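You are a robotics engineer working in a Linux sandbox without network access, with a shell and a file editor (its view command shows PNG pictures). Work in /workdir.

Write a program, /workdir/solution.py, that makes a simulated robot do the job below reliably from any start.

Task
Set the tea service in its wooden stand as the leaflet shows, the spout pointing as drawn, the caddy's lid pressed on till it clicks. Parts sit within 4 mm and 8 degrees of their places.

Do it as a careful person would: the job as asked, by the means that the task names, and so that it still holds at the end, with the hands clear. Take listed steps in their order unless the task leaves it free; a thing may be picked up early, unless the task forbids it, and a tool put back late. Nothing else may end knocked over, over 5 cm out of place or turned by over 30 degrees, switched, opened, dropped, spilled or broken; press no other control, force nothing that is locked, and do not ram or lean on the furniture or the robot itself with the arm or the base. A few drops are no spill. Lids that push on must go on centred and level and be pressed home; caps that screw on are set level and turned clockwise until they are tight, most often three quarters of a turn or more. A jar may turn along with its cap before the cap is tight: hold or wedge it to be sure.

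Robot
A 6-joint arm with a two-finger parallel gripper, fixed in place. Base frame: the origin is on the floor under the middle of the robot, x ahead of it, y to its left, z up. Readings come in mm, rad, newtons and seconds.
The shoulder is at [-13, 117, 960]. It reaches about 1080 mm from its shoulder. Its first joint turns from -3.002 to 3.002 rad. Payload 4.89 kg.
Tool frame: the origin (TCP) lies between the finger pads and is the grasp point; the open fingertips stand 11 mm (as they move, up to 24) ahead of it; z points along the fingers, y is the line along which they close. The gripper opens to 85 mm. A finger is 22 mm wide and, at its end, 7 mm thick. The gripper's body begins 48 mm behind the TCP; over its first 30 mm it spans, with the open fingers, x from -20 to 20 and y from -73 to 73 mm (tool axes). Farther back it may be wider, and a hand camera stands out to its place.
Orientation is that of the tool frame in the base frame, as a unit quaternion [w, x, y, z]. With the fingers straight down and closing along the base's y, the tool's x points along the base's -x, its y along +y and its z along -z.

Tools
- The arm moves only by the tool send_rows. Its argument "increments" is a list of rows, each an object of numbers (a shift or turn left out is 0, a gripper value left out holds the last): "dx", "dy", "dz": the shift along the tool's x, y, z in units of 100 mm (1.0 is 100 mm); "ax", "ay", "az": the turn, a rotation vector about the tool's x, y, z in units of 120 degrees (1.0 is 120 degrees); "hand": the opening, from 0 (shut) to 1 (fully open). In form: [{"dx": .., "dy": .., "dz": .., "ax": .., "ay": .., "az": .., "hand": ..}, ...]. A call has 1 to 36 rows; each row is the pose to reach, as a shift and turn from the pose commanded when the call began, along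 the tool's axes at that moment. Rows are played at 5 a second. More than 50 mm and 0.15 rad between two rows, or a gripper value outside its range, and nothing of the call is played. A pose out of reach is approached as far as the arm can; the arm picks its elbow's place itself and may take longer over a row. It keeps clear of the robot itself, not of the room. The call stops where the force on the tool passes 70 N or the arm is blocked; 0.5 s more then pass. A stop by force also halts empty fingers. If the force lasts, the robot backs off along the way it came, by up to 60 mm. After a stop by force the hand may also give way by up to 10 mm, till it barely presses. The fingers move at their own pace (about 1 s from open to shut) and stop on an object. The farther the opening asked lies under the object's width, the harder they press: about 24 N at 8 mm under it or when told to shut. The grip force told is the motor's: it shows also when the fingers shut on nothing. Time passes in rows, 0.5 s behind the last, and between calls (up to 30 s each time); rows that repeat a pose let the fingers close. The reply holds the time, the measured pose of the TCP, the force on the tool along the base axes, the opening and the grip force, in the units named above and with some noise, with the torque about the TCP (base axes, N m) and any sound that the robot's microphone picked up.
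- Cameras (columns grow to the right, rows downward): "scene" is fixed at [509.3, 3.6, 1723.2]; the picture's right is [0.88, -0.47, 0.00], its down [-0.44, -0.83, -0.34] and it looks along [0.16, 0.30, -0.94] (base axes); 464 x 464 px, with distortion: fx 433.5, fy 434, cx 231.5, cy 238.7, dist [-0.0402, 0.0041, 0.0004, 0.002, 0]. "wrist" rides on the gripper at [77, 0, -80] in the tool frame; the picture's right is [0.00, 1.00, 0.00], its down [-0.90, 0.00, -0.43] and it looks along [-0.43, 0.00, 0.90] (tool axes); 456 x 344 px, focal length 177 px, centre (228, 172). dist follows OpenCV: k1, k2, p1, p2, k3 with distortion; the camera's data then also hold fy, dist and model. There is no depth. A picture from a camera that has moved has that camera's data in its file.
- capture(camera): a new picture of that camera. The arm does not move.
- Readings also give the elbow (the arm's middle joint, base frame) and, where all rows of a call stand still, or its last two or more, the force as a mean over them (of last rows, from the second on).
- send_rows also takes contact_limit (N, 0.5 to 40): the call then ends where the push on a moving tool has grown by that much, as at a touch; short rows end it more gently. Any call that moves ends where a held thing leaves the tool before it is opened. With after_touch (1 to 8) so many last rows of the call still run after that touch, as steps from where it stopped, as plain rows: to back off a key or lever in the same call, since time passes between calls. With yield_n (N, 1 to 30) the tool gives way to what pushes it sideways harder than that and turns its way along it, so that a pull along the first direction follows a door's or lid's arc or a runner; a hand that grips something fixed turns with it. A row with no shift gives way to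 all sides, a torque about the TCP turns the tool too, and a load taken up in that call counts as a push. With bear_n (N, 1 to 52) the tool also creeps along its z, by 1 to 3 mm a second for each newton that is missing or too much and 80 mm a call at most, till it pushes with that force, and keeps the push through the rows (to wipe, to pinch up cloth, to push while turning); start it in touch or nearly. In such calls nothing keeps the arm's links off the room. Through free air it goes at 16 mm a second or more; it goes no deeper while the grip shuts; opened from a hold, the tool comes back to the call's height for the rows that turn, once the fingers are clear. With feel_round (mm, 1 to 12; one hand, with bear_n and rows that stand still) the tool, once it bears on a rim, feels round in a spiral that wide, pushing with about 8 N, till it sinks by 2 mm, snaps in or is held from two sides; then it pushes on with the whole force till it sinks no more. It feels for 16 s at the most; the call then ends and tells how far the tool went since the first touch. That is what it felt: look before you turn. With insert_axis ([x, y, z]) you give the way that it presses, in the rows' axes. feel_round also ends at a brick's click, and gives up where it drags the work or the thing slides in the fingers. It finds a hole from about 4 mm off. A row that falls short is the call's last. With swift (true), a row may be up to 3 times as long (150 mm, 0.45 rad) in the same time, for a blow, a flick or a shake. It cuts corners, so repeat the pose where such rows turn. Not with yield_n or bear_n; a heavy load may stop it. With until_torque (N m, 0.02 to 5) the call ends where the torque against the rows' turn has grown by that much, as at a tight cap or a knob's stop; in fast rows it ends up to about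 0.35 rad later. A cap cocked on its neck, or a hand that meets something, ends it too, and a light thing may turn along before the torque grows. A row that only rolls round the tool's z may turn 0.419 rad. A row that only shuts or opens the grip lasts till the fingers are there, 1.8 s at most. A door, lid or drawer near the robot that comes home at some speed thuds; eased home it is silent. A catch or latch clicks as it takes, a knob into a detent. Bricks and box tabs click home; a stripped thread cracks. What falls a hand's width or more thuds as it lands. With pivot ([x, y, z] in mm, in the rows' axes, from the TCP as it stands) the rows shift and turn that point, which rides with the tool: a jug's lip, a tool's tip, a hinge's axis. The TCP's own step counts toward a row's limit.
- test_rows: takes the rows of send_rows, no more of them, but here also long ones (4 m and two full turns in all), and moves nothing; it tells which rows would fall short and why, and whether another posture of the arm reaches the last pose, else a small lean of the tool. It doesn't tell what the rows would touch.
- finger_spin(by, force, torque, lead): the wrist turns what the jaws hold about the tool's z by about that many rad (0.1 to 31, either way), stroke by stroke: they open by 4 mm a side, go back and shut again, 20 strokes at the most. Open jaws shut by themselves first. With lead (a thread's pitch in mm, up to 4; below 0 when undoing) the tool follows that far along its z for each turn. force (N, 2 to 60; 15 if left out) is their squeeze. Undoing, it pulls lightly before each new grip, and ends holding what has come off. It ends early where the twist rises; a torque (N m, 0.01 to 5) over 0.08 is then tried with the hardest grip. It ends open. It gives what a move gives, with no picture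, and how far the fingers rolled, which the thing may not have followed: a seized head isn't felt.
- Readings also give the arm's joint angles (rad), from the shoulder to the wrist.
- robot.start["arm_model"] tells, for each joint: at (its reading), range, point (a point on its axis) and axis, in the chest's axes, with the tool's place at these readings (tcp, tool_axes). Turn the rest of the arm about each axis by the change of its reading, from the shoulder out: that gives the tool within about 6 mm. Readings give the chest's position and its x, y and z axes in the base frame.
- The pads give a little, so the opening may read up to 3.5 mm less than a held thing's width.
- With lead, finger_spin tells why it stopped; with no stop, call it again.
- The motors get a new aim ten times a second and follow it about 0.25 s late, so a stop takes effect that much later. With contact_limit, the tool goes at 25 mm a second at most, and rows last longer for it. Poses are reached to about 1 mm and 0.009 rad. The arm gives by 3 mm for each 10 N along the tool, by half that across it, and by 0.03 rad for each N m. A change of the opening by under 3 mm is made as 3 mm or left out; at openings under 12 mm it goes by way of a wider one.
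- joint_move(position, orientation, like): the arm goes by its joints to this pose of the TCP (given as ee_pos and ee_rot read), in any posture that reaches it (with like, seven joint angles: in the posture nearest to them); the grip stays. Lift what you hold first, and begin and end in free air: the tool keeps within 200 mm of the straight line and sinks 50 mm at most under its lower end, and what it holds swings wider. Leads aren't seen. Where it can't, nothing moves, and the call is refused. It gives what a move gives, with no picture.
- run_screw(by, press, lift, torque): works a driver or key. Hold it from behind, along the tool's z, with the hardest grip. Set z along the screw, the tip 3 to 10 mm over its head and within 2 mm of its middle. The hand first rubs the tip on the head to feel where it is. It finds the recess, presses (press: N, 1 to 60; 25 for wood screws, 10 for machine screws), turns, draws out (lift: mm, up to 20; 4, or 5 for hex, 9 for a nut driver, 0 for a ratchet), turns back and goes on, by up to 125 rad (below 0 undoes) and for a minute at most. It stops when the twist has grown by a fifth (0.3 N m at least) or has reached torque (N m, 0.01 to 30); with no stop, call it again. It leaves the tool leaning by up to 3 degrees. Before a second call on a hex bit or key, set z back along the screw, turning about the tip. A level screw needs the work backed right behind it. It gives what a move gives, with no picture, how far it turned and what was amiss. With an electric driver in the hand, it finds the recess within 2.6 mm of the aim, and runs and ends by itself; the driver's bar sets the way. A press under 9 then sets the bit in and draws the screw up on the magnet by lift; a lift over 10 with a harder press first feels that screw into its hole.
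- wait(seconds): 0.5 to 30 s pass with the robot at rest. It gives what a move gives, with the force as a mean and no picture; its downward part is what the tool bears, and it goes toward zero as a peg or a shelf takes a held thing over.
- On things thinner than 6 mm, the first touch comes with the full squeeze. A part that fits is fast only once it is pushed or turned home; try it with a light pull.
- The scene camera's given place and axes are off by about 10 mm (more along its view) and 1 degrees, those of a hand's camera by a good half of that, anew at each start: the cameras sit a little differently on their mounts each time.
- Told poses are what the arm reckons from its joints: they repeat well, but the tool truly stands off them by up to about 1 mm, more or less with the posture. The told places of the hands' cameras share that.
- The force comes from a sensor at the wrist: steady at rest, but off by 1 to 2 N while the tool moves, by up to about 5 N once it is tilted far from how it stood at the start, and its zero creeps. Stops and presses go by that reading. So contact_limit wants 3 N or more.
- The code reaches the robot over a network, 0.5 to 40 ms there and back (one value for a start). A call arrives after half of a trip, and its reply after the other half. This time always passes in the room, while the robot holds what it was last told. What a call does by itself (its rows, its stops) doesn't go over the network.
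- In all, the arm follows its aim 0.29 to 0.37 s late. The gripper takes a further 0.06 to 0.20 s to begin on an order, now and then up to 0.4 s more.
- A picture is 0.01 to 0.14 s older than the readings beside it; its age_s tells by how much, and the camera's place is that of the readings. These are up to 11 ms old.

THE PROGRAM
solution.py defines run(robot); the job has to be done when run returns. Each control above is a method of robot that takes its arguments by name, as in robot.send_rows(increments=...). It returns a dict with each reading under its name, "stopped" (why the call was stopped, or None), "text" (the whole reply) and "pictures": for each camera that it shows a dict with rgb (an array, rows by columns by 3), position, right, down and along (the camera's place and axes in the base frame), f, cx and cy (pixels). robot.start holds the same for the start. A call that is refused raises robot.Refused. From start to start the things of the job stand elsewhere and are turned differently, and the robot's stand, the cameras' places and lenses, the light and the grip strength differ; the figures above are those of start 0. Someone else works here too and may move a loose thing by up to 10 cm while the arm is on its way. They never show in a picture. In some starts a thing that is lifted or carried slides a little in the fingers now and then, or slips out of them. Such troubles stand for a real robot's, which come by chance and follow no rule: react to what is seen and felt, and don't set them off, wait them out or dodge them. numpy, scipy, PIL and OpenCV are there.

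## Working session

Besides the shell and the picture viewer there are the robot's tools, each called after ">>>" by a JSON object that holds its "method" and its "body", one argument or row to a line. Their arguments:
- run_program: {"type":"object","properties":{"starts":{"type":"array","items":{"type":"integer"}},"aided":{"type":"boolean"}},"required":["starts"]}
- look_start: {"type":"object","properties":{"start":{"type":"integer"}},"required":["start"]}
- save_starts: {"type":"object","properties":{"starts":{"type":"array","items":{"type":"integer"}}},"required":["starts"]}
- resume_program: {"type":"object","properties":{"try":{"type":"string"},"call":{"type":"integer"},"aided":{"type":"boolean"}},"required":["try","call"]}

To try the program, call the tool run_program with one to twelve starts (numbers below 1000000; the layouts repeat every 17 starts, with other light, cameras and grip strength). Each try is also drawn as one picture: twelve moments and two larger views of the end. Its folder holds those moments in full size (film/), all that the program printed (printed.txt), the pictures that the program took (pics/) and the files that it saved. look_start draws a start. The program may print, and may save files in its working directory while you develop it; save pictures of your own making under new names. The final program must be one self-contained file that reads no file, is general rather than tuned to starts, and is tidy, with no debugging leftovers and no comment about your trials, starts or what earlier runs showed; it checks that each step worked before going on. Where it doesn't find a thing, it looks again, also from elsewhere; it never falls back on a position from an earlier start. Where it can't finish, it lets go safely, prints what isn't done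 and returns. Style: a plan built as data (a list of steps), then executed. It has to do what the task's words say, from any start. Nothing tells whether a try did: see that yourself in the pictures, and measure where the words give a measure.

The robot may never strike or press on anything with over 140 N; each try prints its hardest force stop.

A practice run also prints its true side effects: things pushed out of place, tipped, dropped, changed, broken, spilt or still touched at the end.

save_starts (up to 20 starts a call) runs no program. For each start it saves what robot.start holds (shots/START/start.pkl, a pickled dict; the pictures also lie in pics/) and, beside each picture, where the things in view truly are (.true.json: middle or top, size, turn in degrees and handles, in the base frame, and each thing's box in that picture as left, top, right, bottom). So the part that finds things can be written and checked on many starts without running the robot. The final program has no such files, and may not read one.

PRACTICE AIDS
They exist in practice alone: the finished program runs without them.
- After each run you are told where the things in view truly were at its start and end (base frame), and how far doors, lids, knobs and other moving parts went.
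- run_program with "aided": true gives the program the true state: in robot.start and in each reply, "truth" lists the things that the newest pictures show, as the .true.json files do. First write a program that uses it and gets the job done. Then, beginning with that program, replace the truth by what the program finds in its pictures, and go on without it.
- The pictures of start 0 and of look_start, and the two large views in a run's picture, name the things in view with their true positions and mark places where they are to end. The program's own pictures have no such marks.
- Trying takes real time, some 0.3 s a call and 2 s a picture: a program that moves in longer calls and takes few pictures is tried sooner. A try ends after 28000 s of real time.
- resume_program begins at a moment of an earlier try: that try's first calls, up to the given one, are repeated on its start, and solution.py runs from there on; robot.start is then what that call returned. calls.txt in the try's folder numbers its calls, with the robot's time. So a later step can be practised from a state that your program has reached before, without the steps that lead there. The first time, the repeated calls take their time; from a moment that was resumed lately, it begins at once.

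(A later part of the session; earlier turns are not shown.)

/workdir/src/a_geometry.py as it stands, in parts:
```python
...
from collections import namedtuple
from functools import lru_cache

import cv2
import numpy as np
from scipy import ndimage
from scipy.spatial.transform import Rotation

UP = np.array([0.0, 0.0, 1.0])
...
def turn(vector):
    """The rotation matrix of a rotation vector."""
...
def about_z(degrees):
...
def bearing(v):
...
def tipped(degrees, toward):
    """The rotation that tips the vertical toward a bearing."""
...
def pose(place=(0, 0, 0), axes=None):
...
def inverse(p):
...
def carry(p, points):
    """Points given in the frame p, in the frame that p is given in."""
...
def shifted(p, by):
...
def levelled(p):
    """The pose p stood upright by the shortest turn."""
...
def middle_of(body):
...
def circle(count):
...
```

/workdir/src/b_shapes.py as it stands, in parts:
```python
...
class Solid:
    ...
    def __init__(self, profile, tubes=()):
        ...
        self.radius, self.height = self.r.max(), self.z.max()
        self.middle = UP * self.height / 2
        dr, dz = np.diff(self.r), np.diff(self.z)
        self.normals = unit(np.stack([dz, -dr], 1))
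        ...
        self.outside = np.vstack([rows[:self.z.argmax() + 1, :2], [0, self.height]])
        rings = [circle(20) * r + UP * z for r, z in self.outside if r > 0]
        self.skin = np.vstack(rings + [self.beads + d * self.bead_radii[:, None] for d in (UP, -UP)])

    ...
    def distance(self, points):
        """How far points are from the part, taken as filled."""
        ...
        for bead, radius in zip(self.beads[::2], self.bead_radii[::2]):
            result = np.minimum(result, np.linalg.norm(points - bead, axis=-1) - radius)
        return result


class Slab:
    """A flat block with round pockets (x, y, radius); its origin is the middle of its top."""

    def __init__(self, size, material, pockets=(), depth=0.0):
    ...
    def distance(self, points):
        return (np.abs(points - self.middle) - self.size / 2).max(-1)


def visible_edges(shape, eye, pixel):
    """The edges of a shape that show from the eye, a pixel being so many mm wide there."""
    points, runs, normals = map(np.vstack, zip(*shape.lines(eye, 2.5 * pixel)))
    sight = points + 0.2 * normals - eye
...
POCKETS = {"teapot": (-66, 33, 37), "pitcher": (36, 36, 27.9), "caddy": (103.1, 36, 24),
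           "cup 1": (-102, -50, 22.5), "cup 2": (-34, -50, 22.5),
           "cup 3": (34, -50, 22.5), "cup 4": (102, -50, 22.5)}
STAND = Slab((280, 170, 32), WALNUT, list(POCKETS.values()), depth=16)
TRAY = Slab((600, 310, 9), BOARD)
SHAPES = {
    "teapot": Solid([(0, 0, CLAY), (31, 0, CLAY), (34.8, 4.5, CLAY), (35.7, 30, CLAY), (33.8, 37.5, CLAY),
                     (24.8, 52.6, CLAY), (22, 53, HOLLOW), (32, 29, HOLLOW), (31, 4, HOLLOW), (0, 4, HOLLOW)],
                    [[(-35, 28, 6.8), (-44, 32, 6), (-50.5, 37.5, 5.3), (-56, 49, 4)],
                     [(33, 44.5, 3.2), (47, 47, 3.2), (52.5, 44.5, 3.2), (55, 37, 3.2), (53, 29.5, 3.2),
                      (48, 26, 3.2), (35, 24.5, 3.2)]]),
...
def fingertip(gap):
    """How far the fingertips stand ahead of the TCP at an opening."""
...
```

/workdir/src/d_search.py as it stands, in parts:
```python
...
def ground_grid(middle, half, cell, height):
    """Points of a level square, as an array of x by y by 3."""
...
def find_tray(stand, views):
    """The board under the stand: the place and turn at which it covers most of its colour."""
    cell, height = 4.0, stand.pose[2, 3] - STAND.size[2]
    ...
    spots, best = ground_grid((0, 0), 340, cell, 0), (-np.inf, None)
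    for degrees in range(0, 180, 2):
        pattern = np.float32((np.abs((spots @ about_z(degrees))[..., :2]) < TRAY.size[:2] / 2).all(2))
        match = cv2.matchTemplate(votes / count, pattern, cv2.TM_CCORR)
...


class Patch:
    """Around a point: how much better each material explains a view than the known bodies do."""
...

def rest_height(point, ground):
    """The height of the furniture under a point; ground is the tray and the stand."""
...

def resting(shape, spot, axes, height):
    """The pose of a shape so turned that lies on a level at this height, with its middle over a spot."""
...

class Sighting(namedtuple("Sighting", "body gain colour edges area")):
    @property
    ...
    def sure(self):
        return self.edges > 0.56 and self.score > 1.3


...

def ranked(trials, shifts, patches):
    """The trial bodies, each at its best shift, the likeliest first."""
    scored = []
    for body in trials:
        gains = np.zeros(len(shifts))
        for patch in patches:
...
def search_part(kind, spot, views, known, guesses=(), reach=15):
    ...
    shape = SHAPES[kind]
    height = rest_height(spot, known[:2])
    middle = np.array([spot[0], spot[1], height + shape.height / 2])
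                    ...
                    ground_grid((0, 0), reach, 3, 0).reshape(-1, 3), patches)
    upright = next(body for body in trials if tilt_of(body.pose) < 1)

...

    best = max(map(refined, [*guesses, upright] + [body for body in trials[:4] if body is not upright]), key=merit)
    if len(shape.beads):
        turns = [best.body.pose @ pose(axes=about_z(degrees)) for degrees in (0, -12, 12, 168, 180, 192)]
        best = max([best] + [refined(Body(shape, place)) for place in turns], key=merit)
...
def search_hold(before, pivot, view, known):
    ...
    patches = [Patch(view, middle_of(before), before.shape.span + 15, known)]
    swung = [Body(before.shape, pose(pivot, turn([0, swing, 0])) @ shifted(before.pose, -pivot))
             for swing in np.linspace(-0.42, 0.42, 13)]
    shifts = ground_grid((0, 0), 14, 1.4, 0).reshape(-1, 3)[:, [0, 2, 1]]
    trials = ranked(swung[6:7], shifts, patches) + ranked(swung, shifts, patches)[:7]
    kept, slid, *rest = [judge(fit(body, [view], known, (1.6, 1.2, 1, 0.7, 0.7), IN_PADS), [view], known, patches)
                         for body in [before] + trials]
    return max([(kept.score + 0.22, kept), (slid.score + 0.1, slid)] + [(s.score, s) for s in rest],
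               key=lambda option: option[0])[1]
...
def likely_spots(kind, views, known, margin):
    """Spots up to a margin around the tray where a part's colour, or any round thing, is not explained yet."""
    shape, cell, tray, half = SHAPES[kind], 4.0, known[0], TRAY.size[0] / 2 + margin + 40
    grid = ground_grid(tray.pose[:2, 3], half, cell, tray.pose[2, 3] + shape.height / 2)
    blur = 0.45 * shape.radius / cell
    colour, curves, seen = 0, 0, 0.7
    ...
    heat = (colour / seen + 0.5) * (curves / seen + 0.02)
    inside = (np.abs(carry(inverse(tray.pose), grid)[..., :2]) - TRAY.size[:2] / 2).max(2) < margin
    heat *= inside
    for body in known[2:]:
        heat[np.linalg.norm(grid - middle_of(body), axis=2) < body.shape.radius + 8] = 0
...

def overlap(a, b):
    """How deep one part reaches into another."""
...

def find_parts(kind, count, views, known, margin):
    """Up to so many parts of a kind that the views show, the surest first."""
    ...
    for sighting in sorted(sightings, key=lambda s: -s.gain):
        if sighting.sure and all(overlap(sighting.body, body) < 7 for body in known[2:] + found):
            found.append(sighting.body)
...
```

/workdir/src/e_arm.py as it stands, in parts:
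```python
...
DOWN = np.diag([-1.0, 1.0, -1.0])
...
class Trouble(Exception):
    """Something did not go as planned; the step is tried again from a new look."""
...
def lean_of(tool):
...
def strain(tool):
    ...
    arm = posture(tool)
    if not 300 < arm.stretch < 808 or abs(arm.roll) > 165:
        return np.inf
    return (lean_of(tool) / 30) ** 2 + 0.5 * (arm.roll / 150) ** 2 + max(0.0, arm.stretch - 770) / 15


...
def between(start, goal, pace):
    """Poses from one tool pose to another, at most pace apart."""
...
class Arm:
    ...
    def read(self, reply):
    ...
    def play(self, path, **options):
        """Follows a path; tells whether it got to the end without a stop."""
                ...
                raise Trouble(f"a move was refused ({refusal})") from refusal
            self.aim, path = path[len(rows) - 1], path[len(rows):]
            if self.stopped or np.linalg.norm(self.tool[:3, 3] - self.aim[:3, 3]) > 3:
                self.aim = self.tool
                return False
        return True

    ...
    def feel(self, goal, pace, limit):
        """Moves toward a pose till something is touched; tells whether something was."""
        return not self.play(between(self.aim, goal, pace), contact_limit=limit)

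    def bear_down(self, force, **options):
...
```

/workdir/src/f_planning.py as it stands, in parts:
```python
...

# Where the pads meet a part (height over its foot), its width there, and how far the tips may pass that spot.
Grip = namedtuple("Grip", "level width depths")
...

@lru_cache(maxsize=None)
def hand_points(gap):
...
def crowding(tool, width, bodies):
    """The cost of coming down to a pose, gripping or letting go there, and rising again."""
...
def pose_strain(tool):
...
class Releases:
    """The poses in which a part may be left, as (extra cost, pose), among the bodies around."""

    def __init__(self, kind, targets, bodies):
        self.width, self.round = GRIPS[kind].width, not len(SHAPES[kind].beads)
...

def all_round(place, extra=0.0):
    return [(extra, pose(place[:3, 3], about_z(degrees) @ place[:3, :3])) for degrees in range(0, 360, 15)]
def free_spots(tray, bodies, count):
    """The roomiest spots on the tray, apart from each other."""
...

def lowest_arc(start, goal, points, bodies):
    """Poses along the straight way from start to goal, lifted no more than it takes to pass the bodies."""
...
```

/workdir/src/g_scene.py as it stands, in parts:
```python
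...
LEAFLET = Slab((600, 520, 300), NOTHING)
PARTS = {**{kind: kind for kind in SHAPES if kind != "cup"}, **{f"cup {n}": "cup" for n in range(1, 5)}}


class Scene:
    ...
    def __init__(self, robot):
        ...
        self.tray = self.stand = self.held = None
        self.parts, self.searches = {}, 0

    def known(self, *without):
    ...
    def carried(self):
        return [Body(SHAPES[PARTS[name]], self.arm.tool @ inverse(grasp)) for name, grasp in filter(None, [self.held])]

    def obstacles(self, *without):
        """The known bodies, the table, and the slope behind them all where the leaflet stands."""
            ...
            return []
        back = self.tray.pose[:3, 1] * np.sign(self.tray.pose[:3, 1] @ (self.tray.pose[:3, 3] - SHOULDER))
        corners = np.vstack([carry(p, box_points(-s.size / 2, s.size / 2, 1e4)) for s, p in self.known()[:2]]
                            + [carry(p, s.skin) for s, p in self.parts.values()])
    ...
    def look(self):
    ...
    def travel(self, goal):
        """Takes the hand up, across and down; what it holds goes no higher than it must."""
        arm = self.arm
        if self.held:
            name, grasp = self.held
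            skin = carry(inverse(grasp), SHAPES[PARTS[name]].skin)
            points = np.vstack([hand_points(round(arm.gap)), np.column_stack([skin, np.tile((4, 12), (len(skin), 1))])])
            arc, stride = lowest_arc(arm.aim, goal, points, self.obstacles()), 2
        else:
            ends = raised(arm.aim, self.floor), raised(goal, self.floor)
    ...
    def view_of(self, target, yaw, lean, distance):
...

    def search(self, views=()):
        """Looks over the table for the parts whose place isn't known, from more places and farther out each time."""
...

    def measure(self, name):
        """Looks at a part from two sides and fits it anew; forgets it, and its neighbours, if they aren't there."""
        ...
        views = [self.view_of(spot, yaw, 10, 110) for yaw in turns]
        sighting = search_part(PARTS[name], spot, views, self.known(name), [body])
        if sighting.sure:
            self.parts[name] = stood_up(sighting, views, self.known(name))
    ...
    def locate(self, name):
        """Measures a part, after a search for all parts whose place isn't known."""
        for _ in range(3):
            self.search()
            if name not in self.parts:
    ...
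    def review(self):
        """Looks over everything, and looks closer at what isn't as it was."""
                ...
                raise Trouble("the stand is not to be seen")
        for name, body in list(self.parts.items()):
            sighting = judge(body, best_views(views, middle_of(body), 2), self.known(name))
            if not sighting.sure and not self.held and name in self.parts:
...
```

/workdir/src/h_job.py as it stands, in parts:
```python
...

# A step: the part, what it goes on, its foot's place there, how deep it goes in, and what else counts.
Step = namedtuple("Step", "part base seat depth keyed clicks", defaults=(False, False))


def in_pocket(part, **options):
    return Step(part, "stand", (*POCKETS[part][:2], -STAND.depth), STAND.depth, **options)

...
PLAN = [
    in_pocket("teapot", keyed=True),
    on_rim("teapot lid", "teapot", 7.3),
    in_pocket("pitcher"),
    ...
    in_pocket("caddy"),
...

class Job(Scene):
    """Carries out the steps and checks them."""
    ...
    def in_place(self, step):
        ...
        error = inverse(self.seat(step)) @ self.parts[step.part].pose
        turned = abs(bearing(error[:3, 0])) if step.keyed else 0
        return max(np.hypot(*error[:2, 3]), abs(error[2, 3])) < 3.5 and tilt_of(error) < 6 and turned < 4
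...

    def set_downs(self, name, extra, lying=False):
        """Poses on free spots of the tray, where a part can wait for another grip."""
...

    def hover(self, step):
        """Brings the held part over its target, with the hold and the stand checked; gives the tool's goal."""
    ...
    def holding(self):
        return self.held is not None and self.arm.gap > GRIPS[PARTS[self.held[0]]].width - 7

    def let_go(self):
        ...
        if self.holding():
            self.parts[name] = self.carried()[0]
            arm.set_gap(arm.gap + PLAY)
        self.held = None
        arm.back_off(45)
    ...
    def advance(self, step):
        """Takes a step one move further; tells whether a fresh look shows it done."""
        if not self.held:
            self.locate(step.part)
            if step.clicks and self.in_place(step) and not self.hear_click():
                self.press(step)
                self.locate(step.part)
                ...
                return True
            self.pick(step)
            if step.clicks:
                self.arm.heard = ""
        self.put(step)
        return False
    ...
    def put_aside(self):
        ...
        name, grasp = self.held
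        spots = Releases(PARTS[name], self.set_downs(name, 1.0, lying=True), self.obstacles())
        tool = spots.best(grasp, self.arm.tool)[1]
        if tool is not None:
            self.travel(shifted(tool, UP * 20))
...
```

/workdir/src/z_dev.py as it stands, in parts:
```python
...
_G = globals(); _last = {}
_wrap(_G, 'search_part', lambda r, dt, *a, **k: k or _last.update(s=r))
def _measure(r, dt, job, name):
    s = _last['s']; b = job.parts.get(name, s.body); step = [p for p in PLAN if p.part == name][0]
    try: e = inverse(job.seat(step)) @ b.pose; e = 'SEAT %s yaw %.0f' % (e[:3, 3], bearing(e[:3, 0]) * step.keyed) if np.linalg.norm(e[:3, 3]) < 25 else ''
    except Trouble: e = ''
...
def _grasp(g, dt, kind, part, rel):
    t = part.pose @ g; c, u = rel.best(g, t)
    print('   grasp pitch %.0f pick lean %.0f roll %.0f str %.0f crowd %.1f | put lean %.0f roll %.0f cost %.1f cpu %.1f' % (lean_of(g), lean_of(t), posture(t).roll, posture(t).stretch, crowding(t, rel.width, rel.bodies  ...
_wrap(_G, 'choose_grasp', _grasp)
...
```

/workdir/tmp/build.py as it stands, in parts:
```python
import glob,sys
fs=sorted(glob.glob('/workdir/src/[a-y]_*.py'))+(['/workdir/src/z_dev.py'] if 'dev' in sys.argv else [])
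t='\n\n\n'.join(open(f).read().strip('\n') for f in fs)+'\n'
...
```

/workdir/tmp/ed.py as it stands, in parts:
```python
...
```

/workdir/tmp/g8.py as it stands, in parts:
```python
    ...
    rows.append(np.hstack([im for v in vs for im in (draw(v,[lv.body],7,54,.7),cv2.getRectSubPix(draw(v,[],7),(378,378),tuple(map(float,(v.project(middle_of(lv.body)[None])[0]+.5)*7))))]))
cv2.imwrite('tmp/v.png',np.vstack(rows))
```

```bash
cd /workdir; export OMP_NUM_THREADS=1 OPENBLAS_NUM_THREADS=1; rm -rf tmp/src_v1; cp -r src tmp/src_v1; cat > tmp/e1.py <<'E'
exec(open('/workdir/tmp/ed.py').read())
plan = part('h_job.py', '# A step: the part', 'class Job(Scene)')
edit('h_job.py', (plan, ''))
open('/workdir/src/b_the_plan.py','w').write('# ------------------------------------------------------------------ the plan\n\n' + plan.rstrip('\n') +
  '\nPARTS = {step.part: step.part.rstrip(" 1234") for step in PLAN}\n')
edit('b_shapes.py',
 ('''        rings = [circle(20) * r + UP * z for r, z in self.outside if r > 0]
''','''        rings = [circle(20) * r + UP * z for a, b in zip(self.outside[:-1], self.outside[1:])
                 for r, z in np.linspace(a, b, int(np.linalg.norm(b - a) / 16) + 2)[1:] if r > 0]
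'''),
 ('''            result = np.minimum(result, np.linalg.norm(points - bead, axis=-1) - radius)
        return result
''','''            result = np.minimum(result, np.linalg.norm(points - bead, axis=-1) - radius)
        return result

    def top(self, spots):
        """About how high a thing rests that falls on the part at these spots."""
        return np.where(np.linalg.norm(spots, axis=-1) < 0.85 * self.radius, self.height - 7, -np.inf)
'''),
 ('''        return (np.abs(points - self.middle) - self.size / 2).max(-1)
''','''        return (np.abs(points - self.middle) - self.size / 2).max(-1)

    def top(self, spots):
        sunk = (np.linalg.norm(spots[..., None, :] - self.pockets[:, :2], axis=-1) < self.pockets[:, 2]).any(-1)
        return np.where((np.abs(spots) < self.size[:2] / 2).all(-1), -self.depth * sunk, -np.inf)
'''))
edit('d_search.py',
 ('''    """The board under the stand: the place and turn at which it covers most of its colour."""''',
  '''    """The board under the stand, where it covers most of its colour; its y axis points away from the robot."""'''),
 ('''    for degrees in range(0, 180, 2):
''','''    for degrees in bearing(stand.pose[:3, 3]) + np.arange(-180, 0, 2):
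'''),
 (part('d_search.py','def rest_height','class Sighting'),
'''class Ground:
    """The heights of the known things around a point, their edges cut back so that near fits sink in."""

    def __init__(self, middle, half, known, cell=2.0):
        self.grid, self.cell = ground_grid(middle, half, cell, 0), cell
        tops = [place[2, 3] + shape.top(carry(inverse(levelled(place)), self.grid)[..., :2]) for shape, place in known]
        table = known[0].pose[2, 3] - TRAY.size[2]
        self.grid[..., 2] = ndimage.minimum_filter(np.max(tops, 0).clip(table), 3)

    def rests(self, shape, axes, spots):
        """Where the middle of a shape so turned comes to rest over each of the spots."""
        skin = (shape.skin - shape.middle) @ axes.T
        cells = (spots[:, None, :2] + skin[:, :2] - self.grid[0, 0, :2]) / self.cell + 0.5
        cells = cells.astype(int).clip(0, len(self.grid) - 1)
        return np.column_stack([spots[:, :2], (self.grid[cells[..., 0], cells[..., 1], 2] - skin[:, 2]).max(1)])


def attitudes(shape):
    """The ways that a part may stand, lean or lie."""
    keyed = len(shape.beads) > 0
    leans = {0: 1, 20: 4} if keyed else {0: 1, 20: 8, 40: 10, 58: 14, 87: 15, 136: 10, 180: 1}
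    return [tipped(lean, 360 * i / count) @ about_z(spout) for lean, count in leans.items() for i in range(count)
            for spout in range(0, 360, 20 if keyed else 360)]


'''),
 ('''        return self.edges > 0.56 and self.score > 1.3
''','''        coloured = self.colour > 0.12 or self.body.shape is SHAPES["strainer"]
        return self.edges > 0.56 and self.score > 1.3 and coloured
'''),
 ('''def ranked(trials, shifts, patches):
    """The trial bodies, each at its best shift, the likeliest first."""
    scored = []
    for body in trials:
''','''def ranked(trials, patches):
    """The bodies of the trials (a body and shifts to try), each at its best shift, the likeliest first."""
    scored = []
    for body, shifts in trials:
'''),
 (part('d_search.py','    height = rest_height(spot, known[:2])','    upright = next'),
'''    ground, spots = Ground(spot, shape.span + reach + 4, known), ground_grid(spot, reach, 3, 0).reshape(-1, 3)
    rests = [(axes, ground.rests(shape, axes, spots)) for axes in attitudes(shape)]
    heights = np.hstack([middles[:, 2] for _, middles in rests] + [middle_of(body)[2] for body in guesses])
    middle = np.array([spot[0], spot[1], (heights.max() + heights.min()) / 2])
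    patches = [Patch(v, middle, shape.span + max(reach, np.ptp(heights) / 2), known) for v in views]
    trials = ranked([(Body(shape, pose(middles.mean(0) - axes @ shape.middle, axes)), middles - middles.mean(0))
                     for axes, middles in rests], patches)
'''),
 ('for body in trials[:4] if body','for body in trials[:5] if body'),
 ('''    swung = [Body(before.shape, pose(pivot, turn([0, swing, 0])) @ shifted(before.pose, -pivot))
             for swing in np.linspace(-0.42, 0.42, 13)]
    shifts = ground_grid((0, 0), 14, 1.4, 0).reshape(-1, 3)[:, [0, 2, 1]]
    trials = ranked(swung[6:7], shifts, patches) + ranked(swung, shifts, patches)[:7]
''','''    shifts = ground_grid((0, 0), 14, 1.4, 0).reshape(-1, 3)[:, [0, 2, 1]]
    swung = [(Body(before.shape, pose(pivot, turn([0, swing, 0])) @ shifted(before.pose, -pivot)), shifts)
             for swing in np.linspace(-0.42, 0.42, 13)]
    trials = ranked(swung[6:7], patches) + ranked(swung, patches)[:7]
'''),
 ('''    """Spots up to a margin around the tray where a part's colour, or any round thing, is not explained yet."""''',
  '''    """Spots on, beside and before the tray where a part's colour, or any round thing, is not explained yet."""'''),
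 ('''    grid = ground_grid(tray.pose[:2, 3], half, cell, tray.pose[2, 3] + shape.height / 2)
''','''    grid = Ground(tray.pose[:2, 3], half, known[:2], cell).grid + shape.middle
'''),
 ('''    inside = (np.abs(carry(inverse(tray.pose), grid)[..., :2]) - TRAY.size[:2] / 2).max(2) < margin
    heat *= inside
''','''    local = carry(inverse(tray.pose), grid)[..., :2]
    heat *= ((np.abs(local) - TRAY.size[:2] / 2).max(2) < margin) & (local[..., 1] < TRAY.size[1] / 2 + 70)
'''),
 (part('d_search.py','def overlap','def find_parts'),
'''def clash(a, b):
    """Whether two parts would be in each other, and not just one on the other's rim."""
    room = min(other.shape.distance(carry(inverse(other.pose), np.vstack([carry(one.pose, one.shape.skin), middle_of(one)]))).min()
               for one, other in ((a, b), (b, a)))
    return room < -7 and abs(middle_of(a)[2] - middle_of(b)[2]) < 22


'''),
 ('all(overlap(sighting.body, body) < 7 for body in known[2:] + found)','not any(clash(sighting.body, body) for body in known[2:] + found)'))
edit('e_arm.py',
 ('if not 300 < arm.stretch < 808','if not 210 < arm.stretch < 808'),
 ('''    return (lean_of(tool) / 30) ** 2 + 0.5 * (arm.roll / 150) ** 2 + max(0.0, arm.stretch - 770) / 15
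''','''    reach = max(0.0, (arm.stretch - 770) / 15, (300 - arm.stretch) / 50)
    return (lean_of(tool) / 30) ** 2 + 0.5 * (arm.roll / 150) ** 2 + reach
'''),
 ('''            self.aim, path = path[len(rows) - 1], path[len(rows):]
            if self.stopped or np.linalg.norm(self.tool[:3, 3] - self.aim[:3, 3]) > 3:
                self.aim = self.tool
                return False
''','''            goal, path = path[len(rows) - 1], path[len(rows):]
            miss, way = (np.linalg.norm(goal[:3, 3] - p[:3, 3]) for p in (self.tool, self.aim))
            if self.stopped or miss > 3 + 0.012 * way:
                self.aim = self.tool
                return False
            self.aim = goal if miss < 1 else pose(self.tool[:3, 3], goal[:3, :3])
'''),
 ('''        return not self.play(between(self.aim, goal, pace), contact_limit=limit)
''','''        touched = not self.play(between(self.aim, goal, pace), contact_limit=limit)
        self.aim = pose(self.aim[:3, 3], goal[:3, :3])
        return touched
'''))
edit('f_planning.py',
 (part('f_planning.py','# Where the pads meet','@lru_cache'),
'''ACROSS = [tipped(pitch, 0) for pitch in range(-180, 180, 12)]
LENGTHWISE = [tipped(90, 0) @ about_z(twist) for twist in (90, -90)]

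# Where the pads meet a part (height over its foot), its width there, how far the tips may pass that spot,
# a cost for being second choice, and the ways that the hand may come.
Grip = namedtuple("Grip", "level width depths cost slants", defaults=(0, ACROSS))
GRIPS = {
    "teapot": [Grip(30, 71.4, (11, 7))],
    "teapot lid": [Grip(25, 15.8, (6, 4))],
    "pitcher": [Grip(56, 54.4, (18,)), Grip(31, 53.5, (11,), 3), Grip(31, 62.2, (7,), 4, LENGTHWISE)],
    "strainer": [Grip(25, 57.8, (4.5,))],
    "caddy": [Grip(50, 45.6, (15,)), Grip(31, 45.6, (11,), 3), Grip(31, 62, (9,), 4, LENGTHWISE)],
    "caddy lid": [Grip(13, 46, (5.5,))],
    "cup": [Grip(36, 45.2, (15, 11)), Grip(19, 44, (11,), 3), Grip(19, 38.2, (9,), 4, LENGTHWISE)],
}
PLAY = 13.0

# A grip and the tool's pose in the part's frame.
Grasp = namedtuple("Grasp", "grip tool")


def grasps(kind):
    """The grasps of a part, each with its cost."""
    for grip in GRIPS[kind]:
        for slant, depth, yaw in product(grip.slants, grip.depths, range(0, 360, 5 if SHAPES[kind].keyed else 15)):
            axes = about_z(yaw) @ slant @ DOWN
            tool = pose(UP * grip.level - axes[:, 2] * (fingertip(grip.width) - depth), axes)
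            yield Grasp(grip, tool), grip.cost + 0.1 * (grip.depths[0] - depth)


'''),
 (part('f_planning.py','    def __init__(self, kind, targets','def all_round'),
'''    def __init__(self, shape, targets, bodies):
        self.shape, self.targets, self.bodies, self.costs = shape, targets, bodies, {}

    def cost(self, tool, width):
        key = (np.round(tool, 2) + 0.0).tobytes(), width
        if key not in self.costs:
            cost = pose_strain(tool)
            self.costs[key] = cost + crowding(tool, width, self.bodies) if cost < np.inf else cost
        return self.costs[key]

    def best(self, grasp, now, bound=np.inf):
        """The cost and the tool pose for leaving a part that is held by a grasp, the tool being now at a pose."""
        local, best = grasp.tool, (bound, None)
        if not self.shape.keyed:
            side = local[:3, 1] if grasp.grip.slants is ACROSS else local[:3, 0]
            local = pose(axes=about_z(90 - bearing(side))) @ local
        for extra, target in self.targets:
            if extra < best[0]:
                tool = target @ local
                cost = extra + 0.15 * (1 - tool[:3, 0] @ now[:3, 0]) + self.cost(tool, grasp.grip.width)
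                best = min(best, (cost, tool), key=lambda option: option[0])
        return best


def choose_grasp(kind, part, releases):
    """The grasp that costs least for taking a part and for leaving it."""
    options = [(extra + pose_strain(part.pose @ grasp.tool), grasp) for grasp, extra in grasps(kind)]
    bound, best = np.inf, None
    for cost, grasp in sorted(options, key=lambda option: option[0]):
        if cost >= bound:
            break
        tool = part.pose @ grasp.tool
        cost += crowding(tool, grasp.grip.width, releases.bodies + [part])
        if cost < bound:
            leaving, release = releases.best(grasp, tool, bound - cost)
            if release is not None:
                bound, best = cost + leaving, grasp
    if best is None:
        raise Trouble("no grip is free")
    return best


'''),
 ('''def lowest_arc''','''def resting(shape, spot, axes):
    """The pose of a shape so turned that rests on a spot."""
    lowest = ((shape.skin - shape.middle) @ axes[2]).min()
    return pose(spot - UP * lowest - axes @ shape.middle, axes)


def lowest_arc'''))
edit('a_geometry.py',('from functools import lru_cache\n','from functools import lru_cache\nfrom itertools import product\n'),
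 ('from scipy.spatial','from scipy.optimize import linear_sum_assignment\nfrom scipy.spatial'))
edit('b_shapes.py',('''        self.middle = UP * self.height / 2
''','''        self.middle, self.keyed = UP * self.height / 2, bool(tubes)
'''))
edit('d_search.py',('''    keyed = len(shape.beads) > 0
    leans = {0: 1, 20: 4} if keyed''','''    leans = {0: 1, 20: 4} if shape.keyed'''),('20 if keyed else 360','20 if shape.keyed else 360'),('    if len(shape.beads):\n        turns','    if shape.keyed:\n        turns'))
edit('b_the_plan.py',('"part base seat depth keyed clicks", defaults=(False, False)','"part base seat depth clicks", defaults=(False,)'),
 ('how deep it goes in, and what else counts','how deep it goes in, and whether it must click'),
 ('''def in_pocket(part, **options):
    return Step(part, "stand", (*POCKETS[part][:2], -STAND.depth), STAND.depth, **options)''','''def in_pocket(part):
    return Step(part, "stand", (*POCKETS[part][:2], -STAND.depth), STAND.depth)'''),
 ('in_pocket("teapot", keyed=True)','in_pocket("teapot")'))
E
python tmp/e1.py; cat src/b_the_plan.py
```

```text
# ------------------------------------------------------------------ the plan

# A step: the part, what it goes on, its foot's place there, how deep it goes in, and whether it must click.
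Step = namedtuple("Step", "part base seat depth clicks", defaults=(False,))


def in_pocket(part):
    return Step(part, "stand", (*POCKETS[part][:2], -STAND.depth), STAND.depth)


def on_rim(part, base, depth, **options):
    return Step(part, base, (0, 0, SHAPES[base].height - depth), depth, **options)


PLAN = [
    in_pocket("teapot"),
    on_rim("teapot lid", "teapot", 7.3),
    in_pocket("pitcher"),
    on_rim("strainer", "pitcher", 20),
    in_pocket("caddy"),
    on_rim("caddy lid", "caddy", 6, clicks=True),
    in_pocket("cup 1"),
    in_pocket("cup 2"),
    in_pocket("cup 3"),
    in_pocket("cup 4"),
]
STEPS = {step.part: step for step in PLAN}
PARTS = {step.part: step.part.rstrip(" 1234") for step in PLAN}
```

```bash
cd /workdir; export OMP_NUM_THREADS=1 OPENBLAS_NUM_THREADS=1; cat > tmp/e2.py <<'E'
exec(open('/workdir/tmp/ed.py').read())
edit('f_planning.py',('''    if best is None:
        raise Trouble("no grip is free")
    return best''','''    return best'''),('for taking a part and for leaving it."""','for taking a part and for leaving it, if any is free."""'))
edit('g_scene.py',
 ('''PARTS = {**{kind: kind for kind in SHAPES if kind != "cup"}, **{f"cup {n}": "cup" for n in range(1, 5)}}
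''','''
# The rounds of a search: how far around the tray, from what distance, and the spots on the tray to look at.
SEARCHES = [(50, 210, [(-200, 0), (200, 0)]),
            (130, 160, [(x, y) for x in (-280, -90, 90, 280) for y in (-130, 100)]),
            (280, 240, [(x, y) for x in (380, -380) for y in (-100, 100)])]
'''),
 ('''        self.parts, self.searches = {}, 0
''','''        self.parts, self.sought, self.searches = {}, set(), 0

    def missing(self):
        return [name for name in PARTS if name not in self.parts and not (self.held and self.held[0] == name)]
'''),
 ('self.arm.tool @ inverse(grasp))','self.arm.tool @ inverse(grasp.tool))'),
 ('''        back = self.tray.pose[:3, 1] * np.sign(self.tray.pose[:3, 1] @ (self.tray.pose[:3, 3] - SHOULDER))
''','''        back = self.tray.pose[:3, 1]
'''),
 ('skin = carry(inverse(grasp), SHAPES','skin = carry(inverse(grasp.tool), SHAPES'),
 ('np.tile((4, 12), (len(skin), 1))','np.tile((4, 17), (len(skin), 1))'),
 (part('g_scene.py','    def search(self','    def measure'),
'''    def spot_lids(self, views):
        """Looks for missing parts on the rims that they belong on."""
        for step in map(STEPS.get, self.missing()):
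            if step.base in self.parts:
                guess = Body(SHAPES[step.part], self.parts[step.base].pose @ pose(step.seat))
                spot = middle_of(guess)
                sighting = search_part(step.part, spot, best_views(views, spot, 3), self.known(), [guess], reach=9)
                if sighting.sure and middle_of(sighting.body)[2] > spot[2] - 8:
                    self.parts[step.part] = sighting.body

    def spot_parts(self, views, margin):
        """Finds missing parts in the views; like parts are named after the nearest pockets."""
        for kind in TELLING:
            self.spot_lids(views) if kind in ("cup", "strainer") else None
            names = [name for name in self.missing() if PARTS[name] == kind]
            found = find_parts(kind, len(names), views, self.known(), margin) if names else []
            if found:
                seats = carry(self.stand.pose, [STEPS[name].seat for name in names])
                ways = np.linalg.norm(seats[:, None] - [middle_of(body) for body in found], axis=2)
                self.parts.update((names[i], found[j]) for i, j in zip(*linear_sum_assignment(np.sqrt(ways))))

    def search(self, views=()):
        """Looks over the table for the missing parts, from more places and farther out each time."""
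        views, yaw = list(views), (0, -40, 40)[self.searches % 3]
        for margin, distance, spots in SEARCHES:
            if self.sought.issuperset(self.missing()):
                break
            spots = spots if views else spots + [(0, 60), (0, -60)]
            views += [self.view_of(carry(self.tray.pose, (x, y, 0)), yaw, 10, distance) for x, y in spots]
            self.spot_parts(views, margin)
        self.searches += bool(views)
        self.sought = set(self.missing())

'''),
 ('''        sighting = search_part(PARTS[name], spot, views, self.known(name), [body])
''','''        self.spot_lids(views)
        sighting = search_part(PARTS[name], spot, views, self.known(name), [body])
'''),
 ('''        """Measures a part, after a search for all parts whose place isn't known."""
        for _ in range(3):
''','''        """Measures a part, after a search for it and for all parts that have gone missing lately."""
        for _ in range(3):
            self.sought.discard(name)
'''),
 ('''        for name, body in list(self.parts.items()):
            sighting = judge(body, best''','''        self.spot_lids(views)
        for name, body in list(self.parts.items()):
            sighting = judge(body, best'''))
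edit('g_scene.py',('''            self.spot_lids(views) if kind in ("cup", "strainer") else None
''',''),('''linear_sum_assignment(np.sqrt(ways))))
''','''linear_sum_assignment(np.sqrt(ways))))
        self.spot_lids(views)
'''))
edit('h_job.py',
 ('if step.keyed else 0','if SHAPES[PARTS[step.part]].keyed else 0'),
 (part('h_job.py','    def set_downs','    def hover'),
'''    def set_downs(self, name, extra, lying):
        """Poses on free spots of the tray, where a part can wait for another grip."""
        shape = SHAPES[PARTS[name]]
        attitudes = [(0, np.eye(3))] + [(6, tipped(tilt, 0)) for tilt in (87, -87) if lying]
        return [target for spot in free_spots(self.tray, self.known()[1:], 3) for more, axes in attitudes
                for target in all_round(resting(shape, spot, axes), extra + more)]

    def releases(self, step, lying=False):
        """The part's seat, or else places on the way there."""
        shape, seat = SHAPES[PARTS[step.part]], levelled(self.seat(step))
        targets = [(0.0, seat)] + all_round(seat, 4.0 * shape.keyed)[1:]
        return Releases(shape, targets + self.set_downs(step.part, 6.0, lying), self.obstacles(step.part))

    def places_aside(self, name):
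        return Releases(SHAPES[PARTS[name]], self.set_downs(name, 0.0, lying=True), self.obstacles(name))

    def pick(self, name, releases):
        """Grips a part so that it can be left in one of the poses; tells whether such a grip is free."""
        arm, part = self.arm, self.parts[name]
        grasp = choose_grasp(PARTS[name], part, releases)
        if grasp is None:
            return False
        tool, grip = part.pose @ grasp.tool, grasp.grip
        arm.opening = min(grip.width + PLAY, FULL_OPENING)
        self.travel(backed(tool, 55))
        if not judge(part, [self.look()], self.known(name)).sure:
            raise Trouble("it has moved")
        if arm.feel(tool, 5, 6):
            raise Trouble("the fingers met something")
        arm.set_gap(0)
        if abs(arm.gap - grip.width) > 6:
            raise Trouble("the grip missed")
        place = inverse(arm.tool) @ self.parts.pop(name).pose
        self.held = name, Grasp(grip, inverse(shifted(place, (0, -carry(place, UP * grip.level)[1], 0))))
        return True

    def make_room(self, name):
        """Sets the nearest loose part aside from one that cannot be gripped."""
        spot = middle_of(self.parts[name])
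        near = sorted((np.linalg.norm(middle_of(body) - spot), other) for other, body in self.parts.items()
                      if other != name and not self.in_place(STEPS[other]))
        for other in (other for distance, other in near if distance < 120):
            self.locate(other)
            if self.pick(other, self.places_aside(other)):
                return self.put_aside()
        raise Trouble("no grip is free")

    def check_hold(self, view):
        """Measures the held part in the hand; tells whether it has slid."""
        name, (grip, tool) = self.held
        before = Body(SHAPES[PARTS[name]], inverse(tool))
        around = [Body(shape, inverse(view.tool) @ place) for shape, place in self.known()]
        sighting = search_hold(before, carry(before.pose, UP * grip.level), view.from_hand(), around)
        slid = sighting.sure and moved(sighting.body, before) > 3.5
        if slid:
            self.held = name, Grasp(grip, inverse(sighting.body.pose))
        return slid

'''),
 ('''            name, grasp = self.held
            tool = self.releases(step).best(grasp, self.arm.tool)[1]
            if tool is None:
                tool = self.releases(step, overturned=True).best(grasp, self.arm.tool)[1]
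''','''            tool = self.releases(step, lying=True).best(self.held[1], self.arm.tool)[1]
'''),
 ('''self.arm.gap > GRIPS[PARTS[self.held[0]]].width - 7''','''self.arm.gap > 0.6 * self.held[1].grip.width'''),
 ('''            self.pick(step)
            if step.clicks:
                self.arm.heard = ""
''','''            if not self.pick(step.part, self.releases(step, lying=tilt_of(self.parts[step.part].pose) > 35)):
                self.make_room(step.part)
                return False
            if step.clicks:
                self.arm.heard = ""
'''),
 ('''        arm = self.arm
        if self.held and not self.holding():
            self.let_go()
''','''        arm = self.arm
        arm.play([arm.aim] * 3)
        if self.held and not self.holding():
            self.let_go()
'''),
 ('''        if not self.held:
            arm.opening = FULL_OPENING
        self.review()
''','''        if self.held:
            self.check_hold(self.look())
        else:
            arm.opening = FULL_OPENING
        self.review()
'''),
 ('''        spots = Releases(PARTS[name], self.set_downs(name, 1.0, lying=True), self.obstacles())
        tool = spots.best(grasp, self.arm.tool)[1]
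''','''        tool = self.places_aside(name).best(grasp, self.arm.tool)[1]
'''))
edit('z_dev.py',
 ("bearing(e[:3, 0]) * step.keyed","bearing(e[:3, 0]) * b.shape.keyed"),
 ("    t = part.pose @ g; c, u = rel.best(g, t)\n","    if g is None: return\n    t = part.pose @ g.tool; c, u = rel.best(g, t)\n"),
 ("'   grasp pitch %.0f","'   grasp lv %d w %d pitch %.0f"),("% (lean_of(g), lean_of(t)","% (g.grip.level, g.grip.width, lean_of(g.tool), lean_of(t)"),("crowding(t, rel.width,","crowding(t, g.grip.width,"),
 ("k or _last.update(s=r))","k or _last.update(s=r))\n_wrap(Scene, 'spot_lids', lambda r, dt, job, v: None)"))
E
python tmp/e2.py; cat tmp/g9.py tmp/g9s.py; sed -i "s/^_wrap(Scene, 'spot_lids'.*//" src/z_dev.py
```

```text
exec(open('/workdir/tmp/hd.py').read())
part=int(sys.argv[1]); only=sys.argv[2].split(',') if len(sys.argv)>2 else None; R=[]
for i,D in enumerate(sets()):
    if i%2!=part: continue
    seen=set()
    for m in D['meas']:
        kind=PARTS[m['name']]
        if only and kind not in only: continue
        T=m['shots'][1]['truth']; aim=carry(m['shots'][1]['tool'],[13,0,110]); C=[t for t in T if KIND.get(t['name'])==kind]
        if not C: continue
        t=min(C,key=lambda t:np.linalg.norm(t['centre']-aim))
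        if np.linalg.norm((t['centre']-aim)[:2])>22 or t not in m['shots'][0]['truth'] and not any(u['centre']==t['centre'] for u in m['shots'][0]['truth']) or tuple(t['centre']) in seen: continue
        seen.add(tuple(t['centre'])); vs=[vw(D,s) for s in m['shots']]; K=others(D,T,t)
        G=[Body(SHAPES[kind],truepose(kind,t))] if t['tilt']<3 else []
        s=search_part(kind,np.array(t['centre']),vs,K,G)
        lv=judge(fit(Body(s.body.shape,levelled(s.body.pose)),vs,K,(1.4,1,.7),LEVEL),vs,K)
        y=lambda b: wrap(bearing(b.pose[:3,0])-t['yaw'])*(kind=='teapot')
        R.append(dict(d=D['d'],n=m['n'],kind=kind,tt=t['tilt'],seated=t['centre'][2]>777.5,tilt=tilt_of(s.body.pose),e=middle_of(s.body)-t['centre'],c=s.colour,ed=s.edges,le=middle_of(lv.body)-t['centre'],lc=lv.colour,led=lv.edges,y=y(s.body),ly=y(lv.body)))
pickle.dump(R,open(f'tmp/r{part}.pkl','wb'))
import pickle,numpy as np
np.set_printoptions(precision=2,suppress=True)
R=sum((pickle.load(open(f'tmp/r{i}.pkl','rb')) for i in (0,1)),[])
m=lambda r:r['c']+2*r['ed']-r['lc']-2*r['led']
for k in sorted({r['kind'] for r in R}):
  for seated in (0,1):
    Q=[r for r in R if r['kind']==k and r['seated']==seated and r['tt']<3]
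    if not Q: continue
    e=np.array([r['le'] for r in Q]); t=np.array([r['tilt'] for r in Q])
    print('%-10s seated %d n%2d tilt rms %.1f max %.1f | level xy max %.1f z %.1f..%.1f | margin max %.2f | edges min %.2f med %.2f c min %.2f yaw %.1f'%(k,seated,len(Q),np.sqrt((t**2).mean()),t.max(),np.hypot(e[:,0],e[:,1]).max(),e[:,2].min(),e[:,2].max(),max(map(m,Q)),min(r['led'] for r in Q),np.median([r['led'] for r in Q]),min(r['lc'] for r in Q),max(abs(r['ly']) for r in Q)))
for r in R:
    if r['tt']>=3: print(r['d'][4:],r['n'],r['kind'],r['tt'],'%.0f'%r['tilt'],r['e'],'c%.2f e%.2f margin %.2f'%(r['c'],r['ed'],m(r)))
```

```bash
cd /workdir; export OMP_NUM_THREADS=1 OPENBLAS_NUM_THREADS=1; cat > tmp/e3.py <<'E'
exec(open('/workdir/tmp/ed.py').read())
edit('g_scene.py',('self.searches += bool(views)','self.searches += bool(views and self.missing())'))
edit('h_job.py',
 ('def set_downs(self, name, extra, lying):','def set_downs(self, name, extra):'),
 ('for tilt in (87, -87) if lying]','for tilt in (87, -87) if not shape.keyed]'),
 ('def releases(self, step, lying=False):','def releases(self, step):'),
 ('self.set_downs(step.part, 6.0, lying)','self.set_downs(step.part, 6.0)'),
 ('self.set_downs(name, 0.0, lying=True)','self.set_downs(name, 0.0)'),
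 ('self.releases(step, lying=True)','self.releases(step)'),
 ('self.releases(step, lying=tilt_of(self.parts[step.part].pose) > 35)','self.releases(step)'),
 ('''            self.parts[name] = self.carried()[0]
            arm.set_gap(arm.gap + PLAY)
''','''            self.parts[name] = self.carried()[0]
        arm.set_gap(arm.gap + PLAY)
'''))
E
python tmp/e3.py; python tmp/g9s.py > tmp/g9_old.txt; (time python tmp/g9.py 0) 2>&1 | grep -v "^$\|user\|sys" & python tmp/g9.py 1; wait; python tmp/g9s.py > tmp/g9_new.txt; diff tmp/g9_old.txt tmp/g9_new.txt | cut -c1-150 | head -70
```

```text
real	2m25.344s
0a1,39
> caddy      seated 0 n17 tilt rms 0.3 max 0.5 | level xy max 1.1 z -1.1..0.7 | margin max 0.02 | edges min 0.63 med 0.80 c min 0.38 yaw 0.0
> caddy      seated 1 n16 tilt rms 1.0 max 1.8 | level xy max 1.2 z -0.7..1.3 | margin max 0.04 | edges min 0.67 med 0.77 c min 0.34 yaw 0.0
> caddy lid  seated 0 n15 tilt rms 2.0 max 5.1 | level xy max 1.5 z -1.0..0.7 | margin max 0.03 | edges min 0.69 med 0.79 c min 0.83 yaw 0.0
> caddy lid  seated 1 n32 tilt rms 1.7 max 3.6 | level xy max 1.5 z -1.8..1.4 | margin max 0.06 | edges min 0.69 med 0.79 c min 0.69 yaw 0.0
> cup        seated 0 n53 tilt rms 0.9 max 2.1 | level xy max 1.4 z -2.1..1.5 | margin max 0.03 | edges min 0.64 med 0.75 c min 0.73 yaw 0.0
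> cup        seated 1 n68 tilt rms 2.0 max 6.8 | level xy max 2.2 z -1.8..1.8 | margin max 0.10 | edges min 0.62 med 0.77 c min 0.89 yaw 0.0
> pitcher    seated 0 n13 tilt rms 0.6 max 0.8 | level xy max 1.1 z -0.7..1.1 | margin max 0.02 | edges min 0.68 med 0.75 c min 0.82 yaw 0.0
> pitcher    seated 1 n16 tilt rms 0.9 max 1.4 | level xy max 1.3 z -0.7..1.6 | margin max 0.03 | edges min 0.71 med 0.79 c min 0.85 yaw 0.0
> strainer   seated 0 n15 tilt rms 0.9 max 1.0 | level xy max 1.3 z 0.1..2.3 | margin max 0.01 | edges min 0.67 med 0.73 c min 0.30 yaw 0.0
> strainer   seated 1 n16 tilt rms 1.1 max 1.5 | level xy max 1.4 z -0.8..1.2 | margin max 0.03 | edges min 0.69 med 0.76 c min 0.22 yaw 0.0
> teapot     seated 0 n13 tilt rms 0.8 max 1.2 | level xy max 1.6 z -1.5..0.3 | margin max 0.02 | edges min 0.71 med 0.75 c min 0.75 yaw 1.0
> teapot     seated 1 n16 tilt rms 0.9 max 1.3 | level xy max 1.5 z 0.2..2.5 | margin max 0.02 | edges min 0.66 med 0.75 c min 0.63 yaw 0.7
> teapot lid seated 0 n16 tilt rms 2.2 max 3.0 | level xy max 1.4 z -1.0..1.1 | margin max 0.03 | edges min 0.73 med 0.77 c min 0.96 yaw 0.0
> teapot lid seated 1 n14 tilt rms 2.8 max 4.5 | level xy max 1.0 z -0.2..1.9 | margin max 0.04 | edges min 0.66 med 0.72 c min 0.22 yaw 0.0
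> start3 24 teapot 18 17 [-0.25 -0.41  0.88] c0.87 e0.77 margin 0.80
> start3 119 caddy lid 24 25 [ 0.1  -0.05  0.6 ] c0.90 e0.80 margin 0.28
> start10 62 pitcher 17 17 [-0.53  0.08  0.5 ] c0.84 e0.78 margin 1.21
> start10 113 cup 28 29 [ 0.04 -0.11  1.16] c0.77 e0.76 margin 1.60
> start12 176 cup 86 86 [-1.02 -0.07 -0.15] c0.87 e0.77 margin 2.20
> start14 24 teapot 15 15 [-0.08 -0.47  0.42] c0.88 e0.78 margin 0.81
> start14 94 teapot lid 19 18 [-0.25 -0.21 -0.65] c0.99 e0.80 margin 0.62
> start14 164 pitcher 20 20 [ 0.05 -0.64 -0.1 ] c0.77 e0.73 margin 1.55
> start14 254 cup 86 86 [-0.95 -0.97  0.1 ] c0.89 e0.78 margin 2.29
> start14 336 teapot 14 15 [-1.25 -1.35  0.6 ] c0.89 e0.79 margin 0.82
> start14 406 teapot lid 18 18 [ 0.41 -0.03 -0.84] c0.99 e0.80 margin 0.55
> start16 152 cup 86 87 [ 0.06 -0.39  0.49] c0.96 e0.75 margin 2.30
> start16 209 cup 85 85 [-0.43 -0.15  1.17] c0.92 e0.76 margin 2.45
> start8 150 cup 21 23 [-0.86  0.46 -0.57] c0.74 e0.70 margin 0.90
> start2 176 cup 87 87 [0.13 0.48 0.55] c0.83 e0.80 margin 2.17
> start4 24 teapot 18 18 [-0.63 -0.24  1.87] c0.89 e0.76 margin 0.83
> start11 236 cup 27 27 [-0.99  0.61 -0.06] c0.76 e0.72 margin 1.50
> start13 81 strainer 55 55 [ 0.08 -0.79  0.45] c0.09 e0.72 margin 1.21
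> start13 152 cup 25 24 [ 0.06 -0.02 -0.48] c0.71 e0.79 margin 1.49
> start15 229 cup 22 22 [ 0.86 -0.11  0.15] c0.44 e0.76 margin 1.18
> start5 64 pitcher 18 18 [ 0.56  0.6  -0.41] c0.73 e0.77 margin 1.52
> start5 191 cup 86 86 [0.35 0.43 0.73] c0.85 e0.79 margin 2.36
> start7 43 teapot lid 19 18 [ 0.18 -0.6   0.05] c0.97 e0.78 margin 0.54
> start7 214 cup 22 25 [-0.49 -1.79  0.57] c0.81 e0.62 margin 1.14
> start9 193 cup 87 89 [ 0.12 -0.42  0.7 ] c0.89 e0.75 margin 2.41Traceback (most recent call last):
  File "/workdir/tmp/g9s.py", line 5, in <module>
    for k in sorted({r['kind'] for r in R}):
                     ~^^^^^^^^
TypeError: tuple indices must be integers or slices, not str
```

```bash
cd /workdir; export OMP_NUM_THREADS=1 OPENBLAS_NUM_THREADS=1; cat > tmp/g11.py <<'E'
exec(open('/workdir/tmp/hd.py').read())
part=int(sys.argv[1]); R=[]
for i,D in enumerate(sets()):
    if i%2!=part: continue
    seen=set()
    for m in D['meas']:
        for lid in ('teapot lid','strainer','caddy lid'):
            st=STEPS[lid]
            if m['name'] not in (lid,st.base): continue
            T=m['shots'][1]['truth']; aim=carry(m['shots'][1]['tool'],[13,0,110]); C=[t for t in T if KIND.get(t['name'])==st.base and t['tilt']<3]
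            if not C or np.linalg.norm((C[0]['centre']-aim)[:2])>25: continue
            b=C[0]; L=[t for t in T if KIND.get(t['name'])==lid and np.linalg.norm(np.subtract(t['centre'],b['centre'])[:2])<8]
            key=lid,bool(L),tuple(b['centre'])
            if key in seen: continue
            seen.add(key)
            vs=[vw(D,s) for s in m['shots']]; K=others(D,T,L[0] if L else dict(centre=0))
            g=Body(SHAPES[lid],truepose(st.base,b)@pose(st.seat))
            s=search_part(lid,middle_of(g),vs,K,[g],reach=9)
            R.append((lid,bool(L),s.colour,s.edges,s.sure,middle_of(s.body)[2]-middle_of(g)[2],tilt_of(s.body.pose)))
pickle.dump(R,open(f'tmp/R{part}.pkl','wb'))
E
python tmp/g11.py 0 & python tmp/g11.py 1; wait; python - <<'E'
import pickle,numpy as np
np.set_printoptions(precision=2,suppress=True)
R=sum((pickle.load(open(f'/workdir/tmp/R{i}.pkl','rb')) for i in (0,1)),[])
for lid in ('teapot lid','strainer','caddy lid'):
    for there in (0,1):
        a=np.array([r[2:] for r in R if r[:2]==(lid,there)],float)
        print(lid,there,len(a),'accepted',int(((a[:,2]>0)&(a[:,3]>-8)).sum()),'min',a.min(0),'max',a.max(0))
E
```

```text
teapot lid 0 29 accepted 7 min [-0.06  0.46  0.   -7.33  3.52] max [ 0.16  0.68  1.    3.01 17.87]
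teapot lid 1 14 accepted 14 min [ 0.22  0.68  1.   -0.36  1.64] max [0.33 0.76 1.   1.39 4.55]
strainer 0 29 accepted 0 min [ -0.55   0.35   0.   -10.38   1.3 ] max [ -0.3    0.59   0.    18.68 179.31]
strainer 1 16 accepted 16 min [ 0.21  0.7   1.   -0.66  0.7 ] max [0.51 0.81 1.   1.56 1.48]
caddy lid 0 33 accepted 0 min [ -0.68   0.54   0.   -12.22   0.68] max [ -0.41   0.76   0.    -2.48 173.04]
caddy lid 1 25 accepted 25 min [ 0.7   0.71  1.   -2.89  0.22] max [0.88 0.83 1.   1.12 3.36]
```

```bash
cd /workdir; export OMP_NUM_THREADS=1 OPENBLAS_NUM_THREADS=1; cat > tmp/g12.py <<'E'
exec(open('/workdir/tmp/hd.py').read())
ims=[]; lid='teapot lid'; st=STEPS[lid]
for i,D in enumerate(sets()):
    seen=set()
    for m in D['meas']:
        if m['name'] not in (lid,st.base): continue
        T=m['shots'][1]['truth']; aim=carry(m['shots'][1]['tool'],[13,0,110]); C=[t for t in T if KIND.get(t['name'])==st.base and t['tilt']<3]
        if not C or np.linalg.norm((C[0]['centre']-aim)[:2])>25 or C[0]['centre'][2]<780: continue
        b=C[0]; L=[t for t in T if KIND.get(t['name'])==lid and np.linalg.norm(np.subtract(t['centre'],b['centre'])[:2])<8]
        if bool(L) in seen: continue
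        seen.add(bool(L))
        vs=[vw(D,s) for s in m['shots']]; K=others(D,T,L[0] if L else dict(centre=0))
        g=Body(SHAPES[lid],truepose(st.base,b)@pose(st.seat))
        s=search_part(lid,middle_of(g),vs,K,[g],reach=9)
        im=np.hstack([draw(vs[0],[Body(Solid([(0,0,CLAY),(.1,0,CLAY),(.1,29,CLAY),(0,29.1,CLAY)]),s.body.pose)],2,100),draw(vs[0],[s.body],2,100)]); cv2.putText(im,'%d c%.2f e%.2f'%(bool(L),s.colour,s.edges),(3,14),0,.5,(255,255,255)); ims.append(im)
    if len(ims)>=12: break
cv2.imwrite('tmp/v.png',np.vstack([np.hstack(ims[i:i+3]) for i in range(0,12,3)]))
E
python tmp/g12.py
```

```text
(no output)
```

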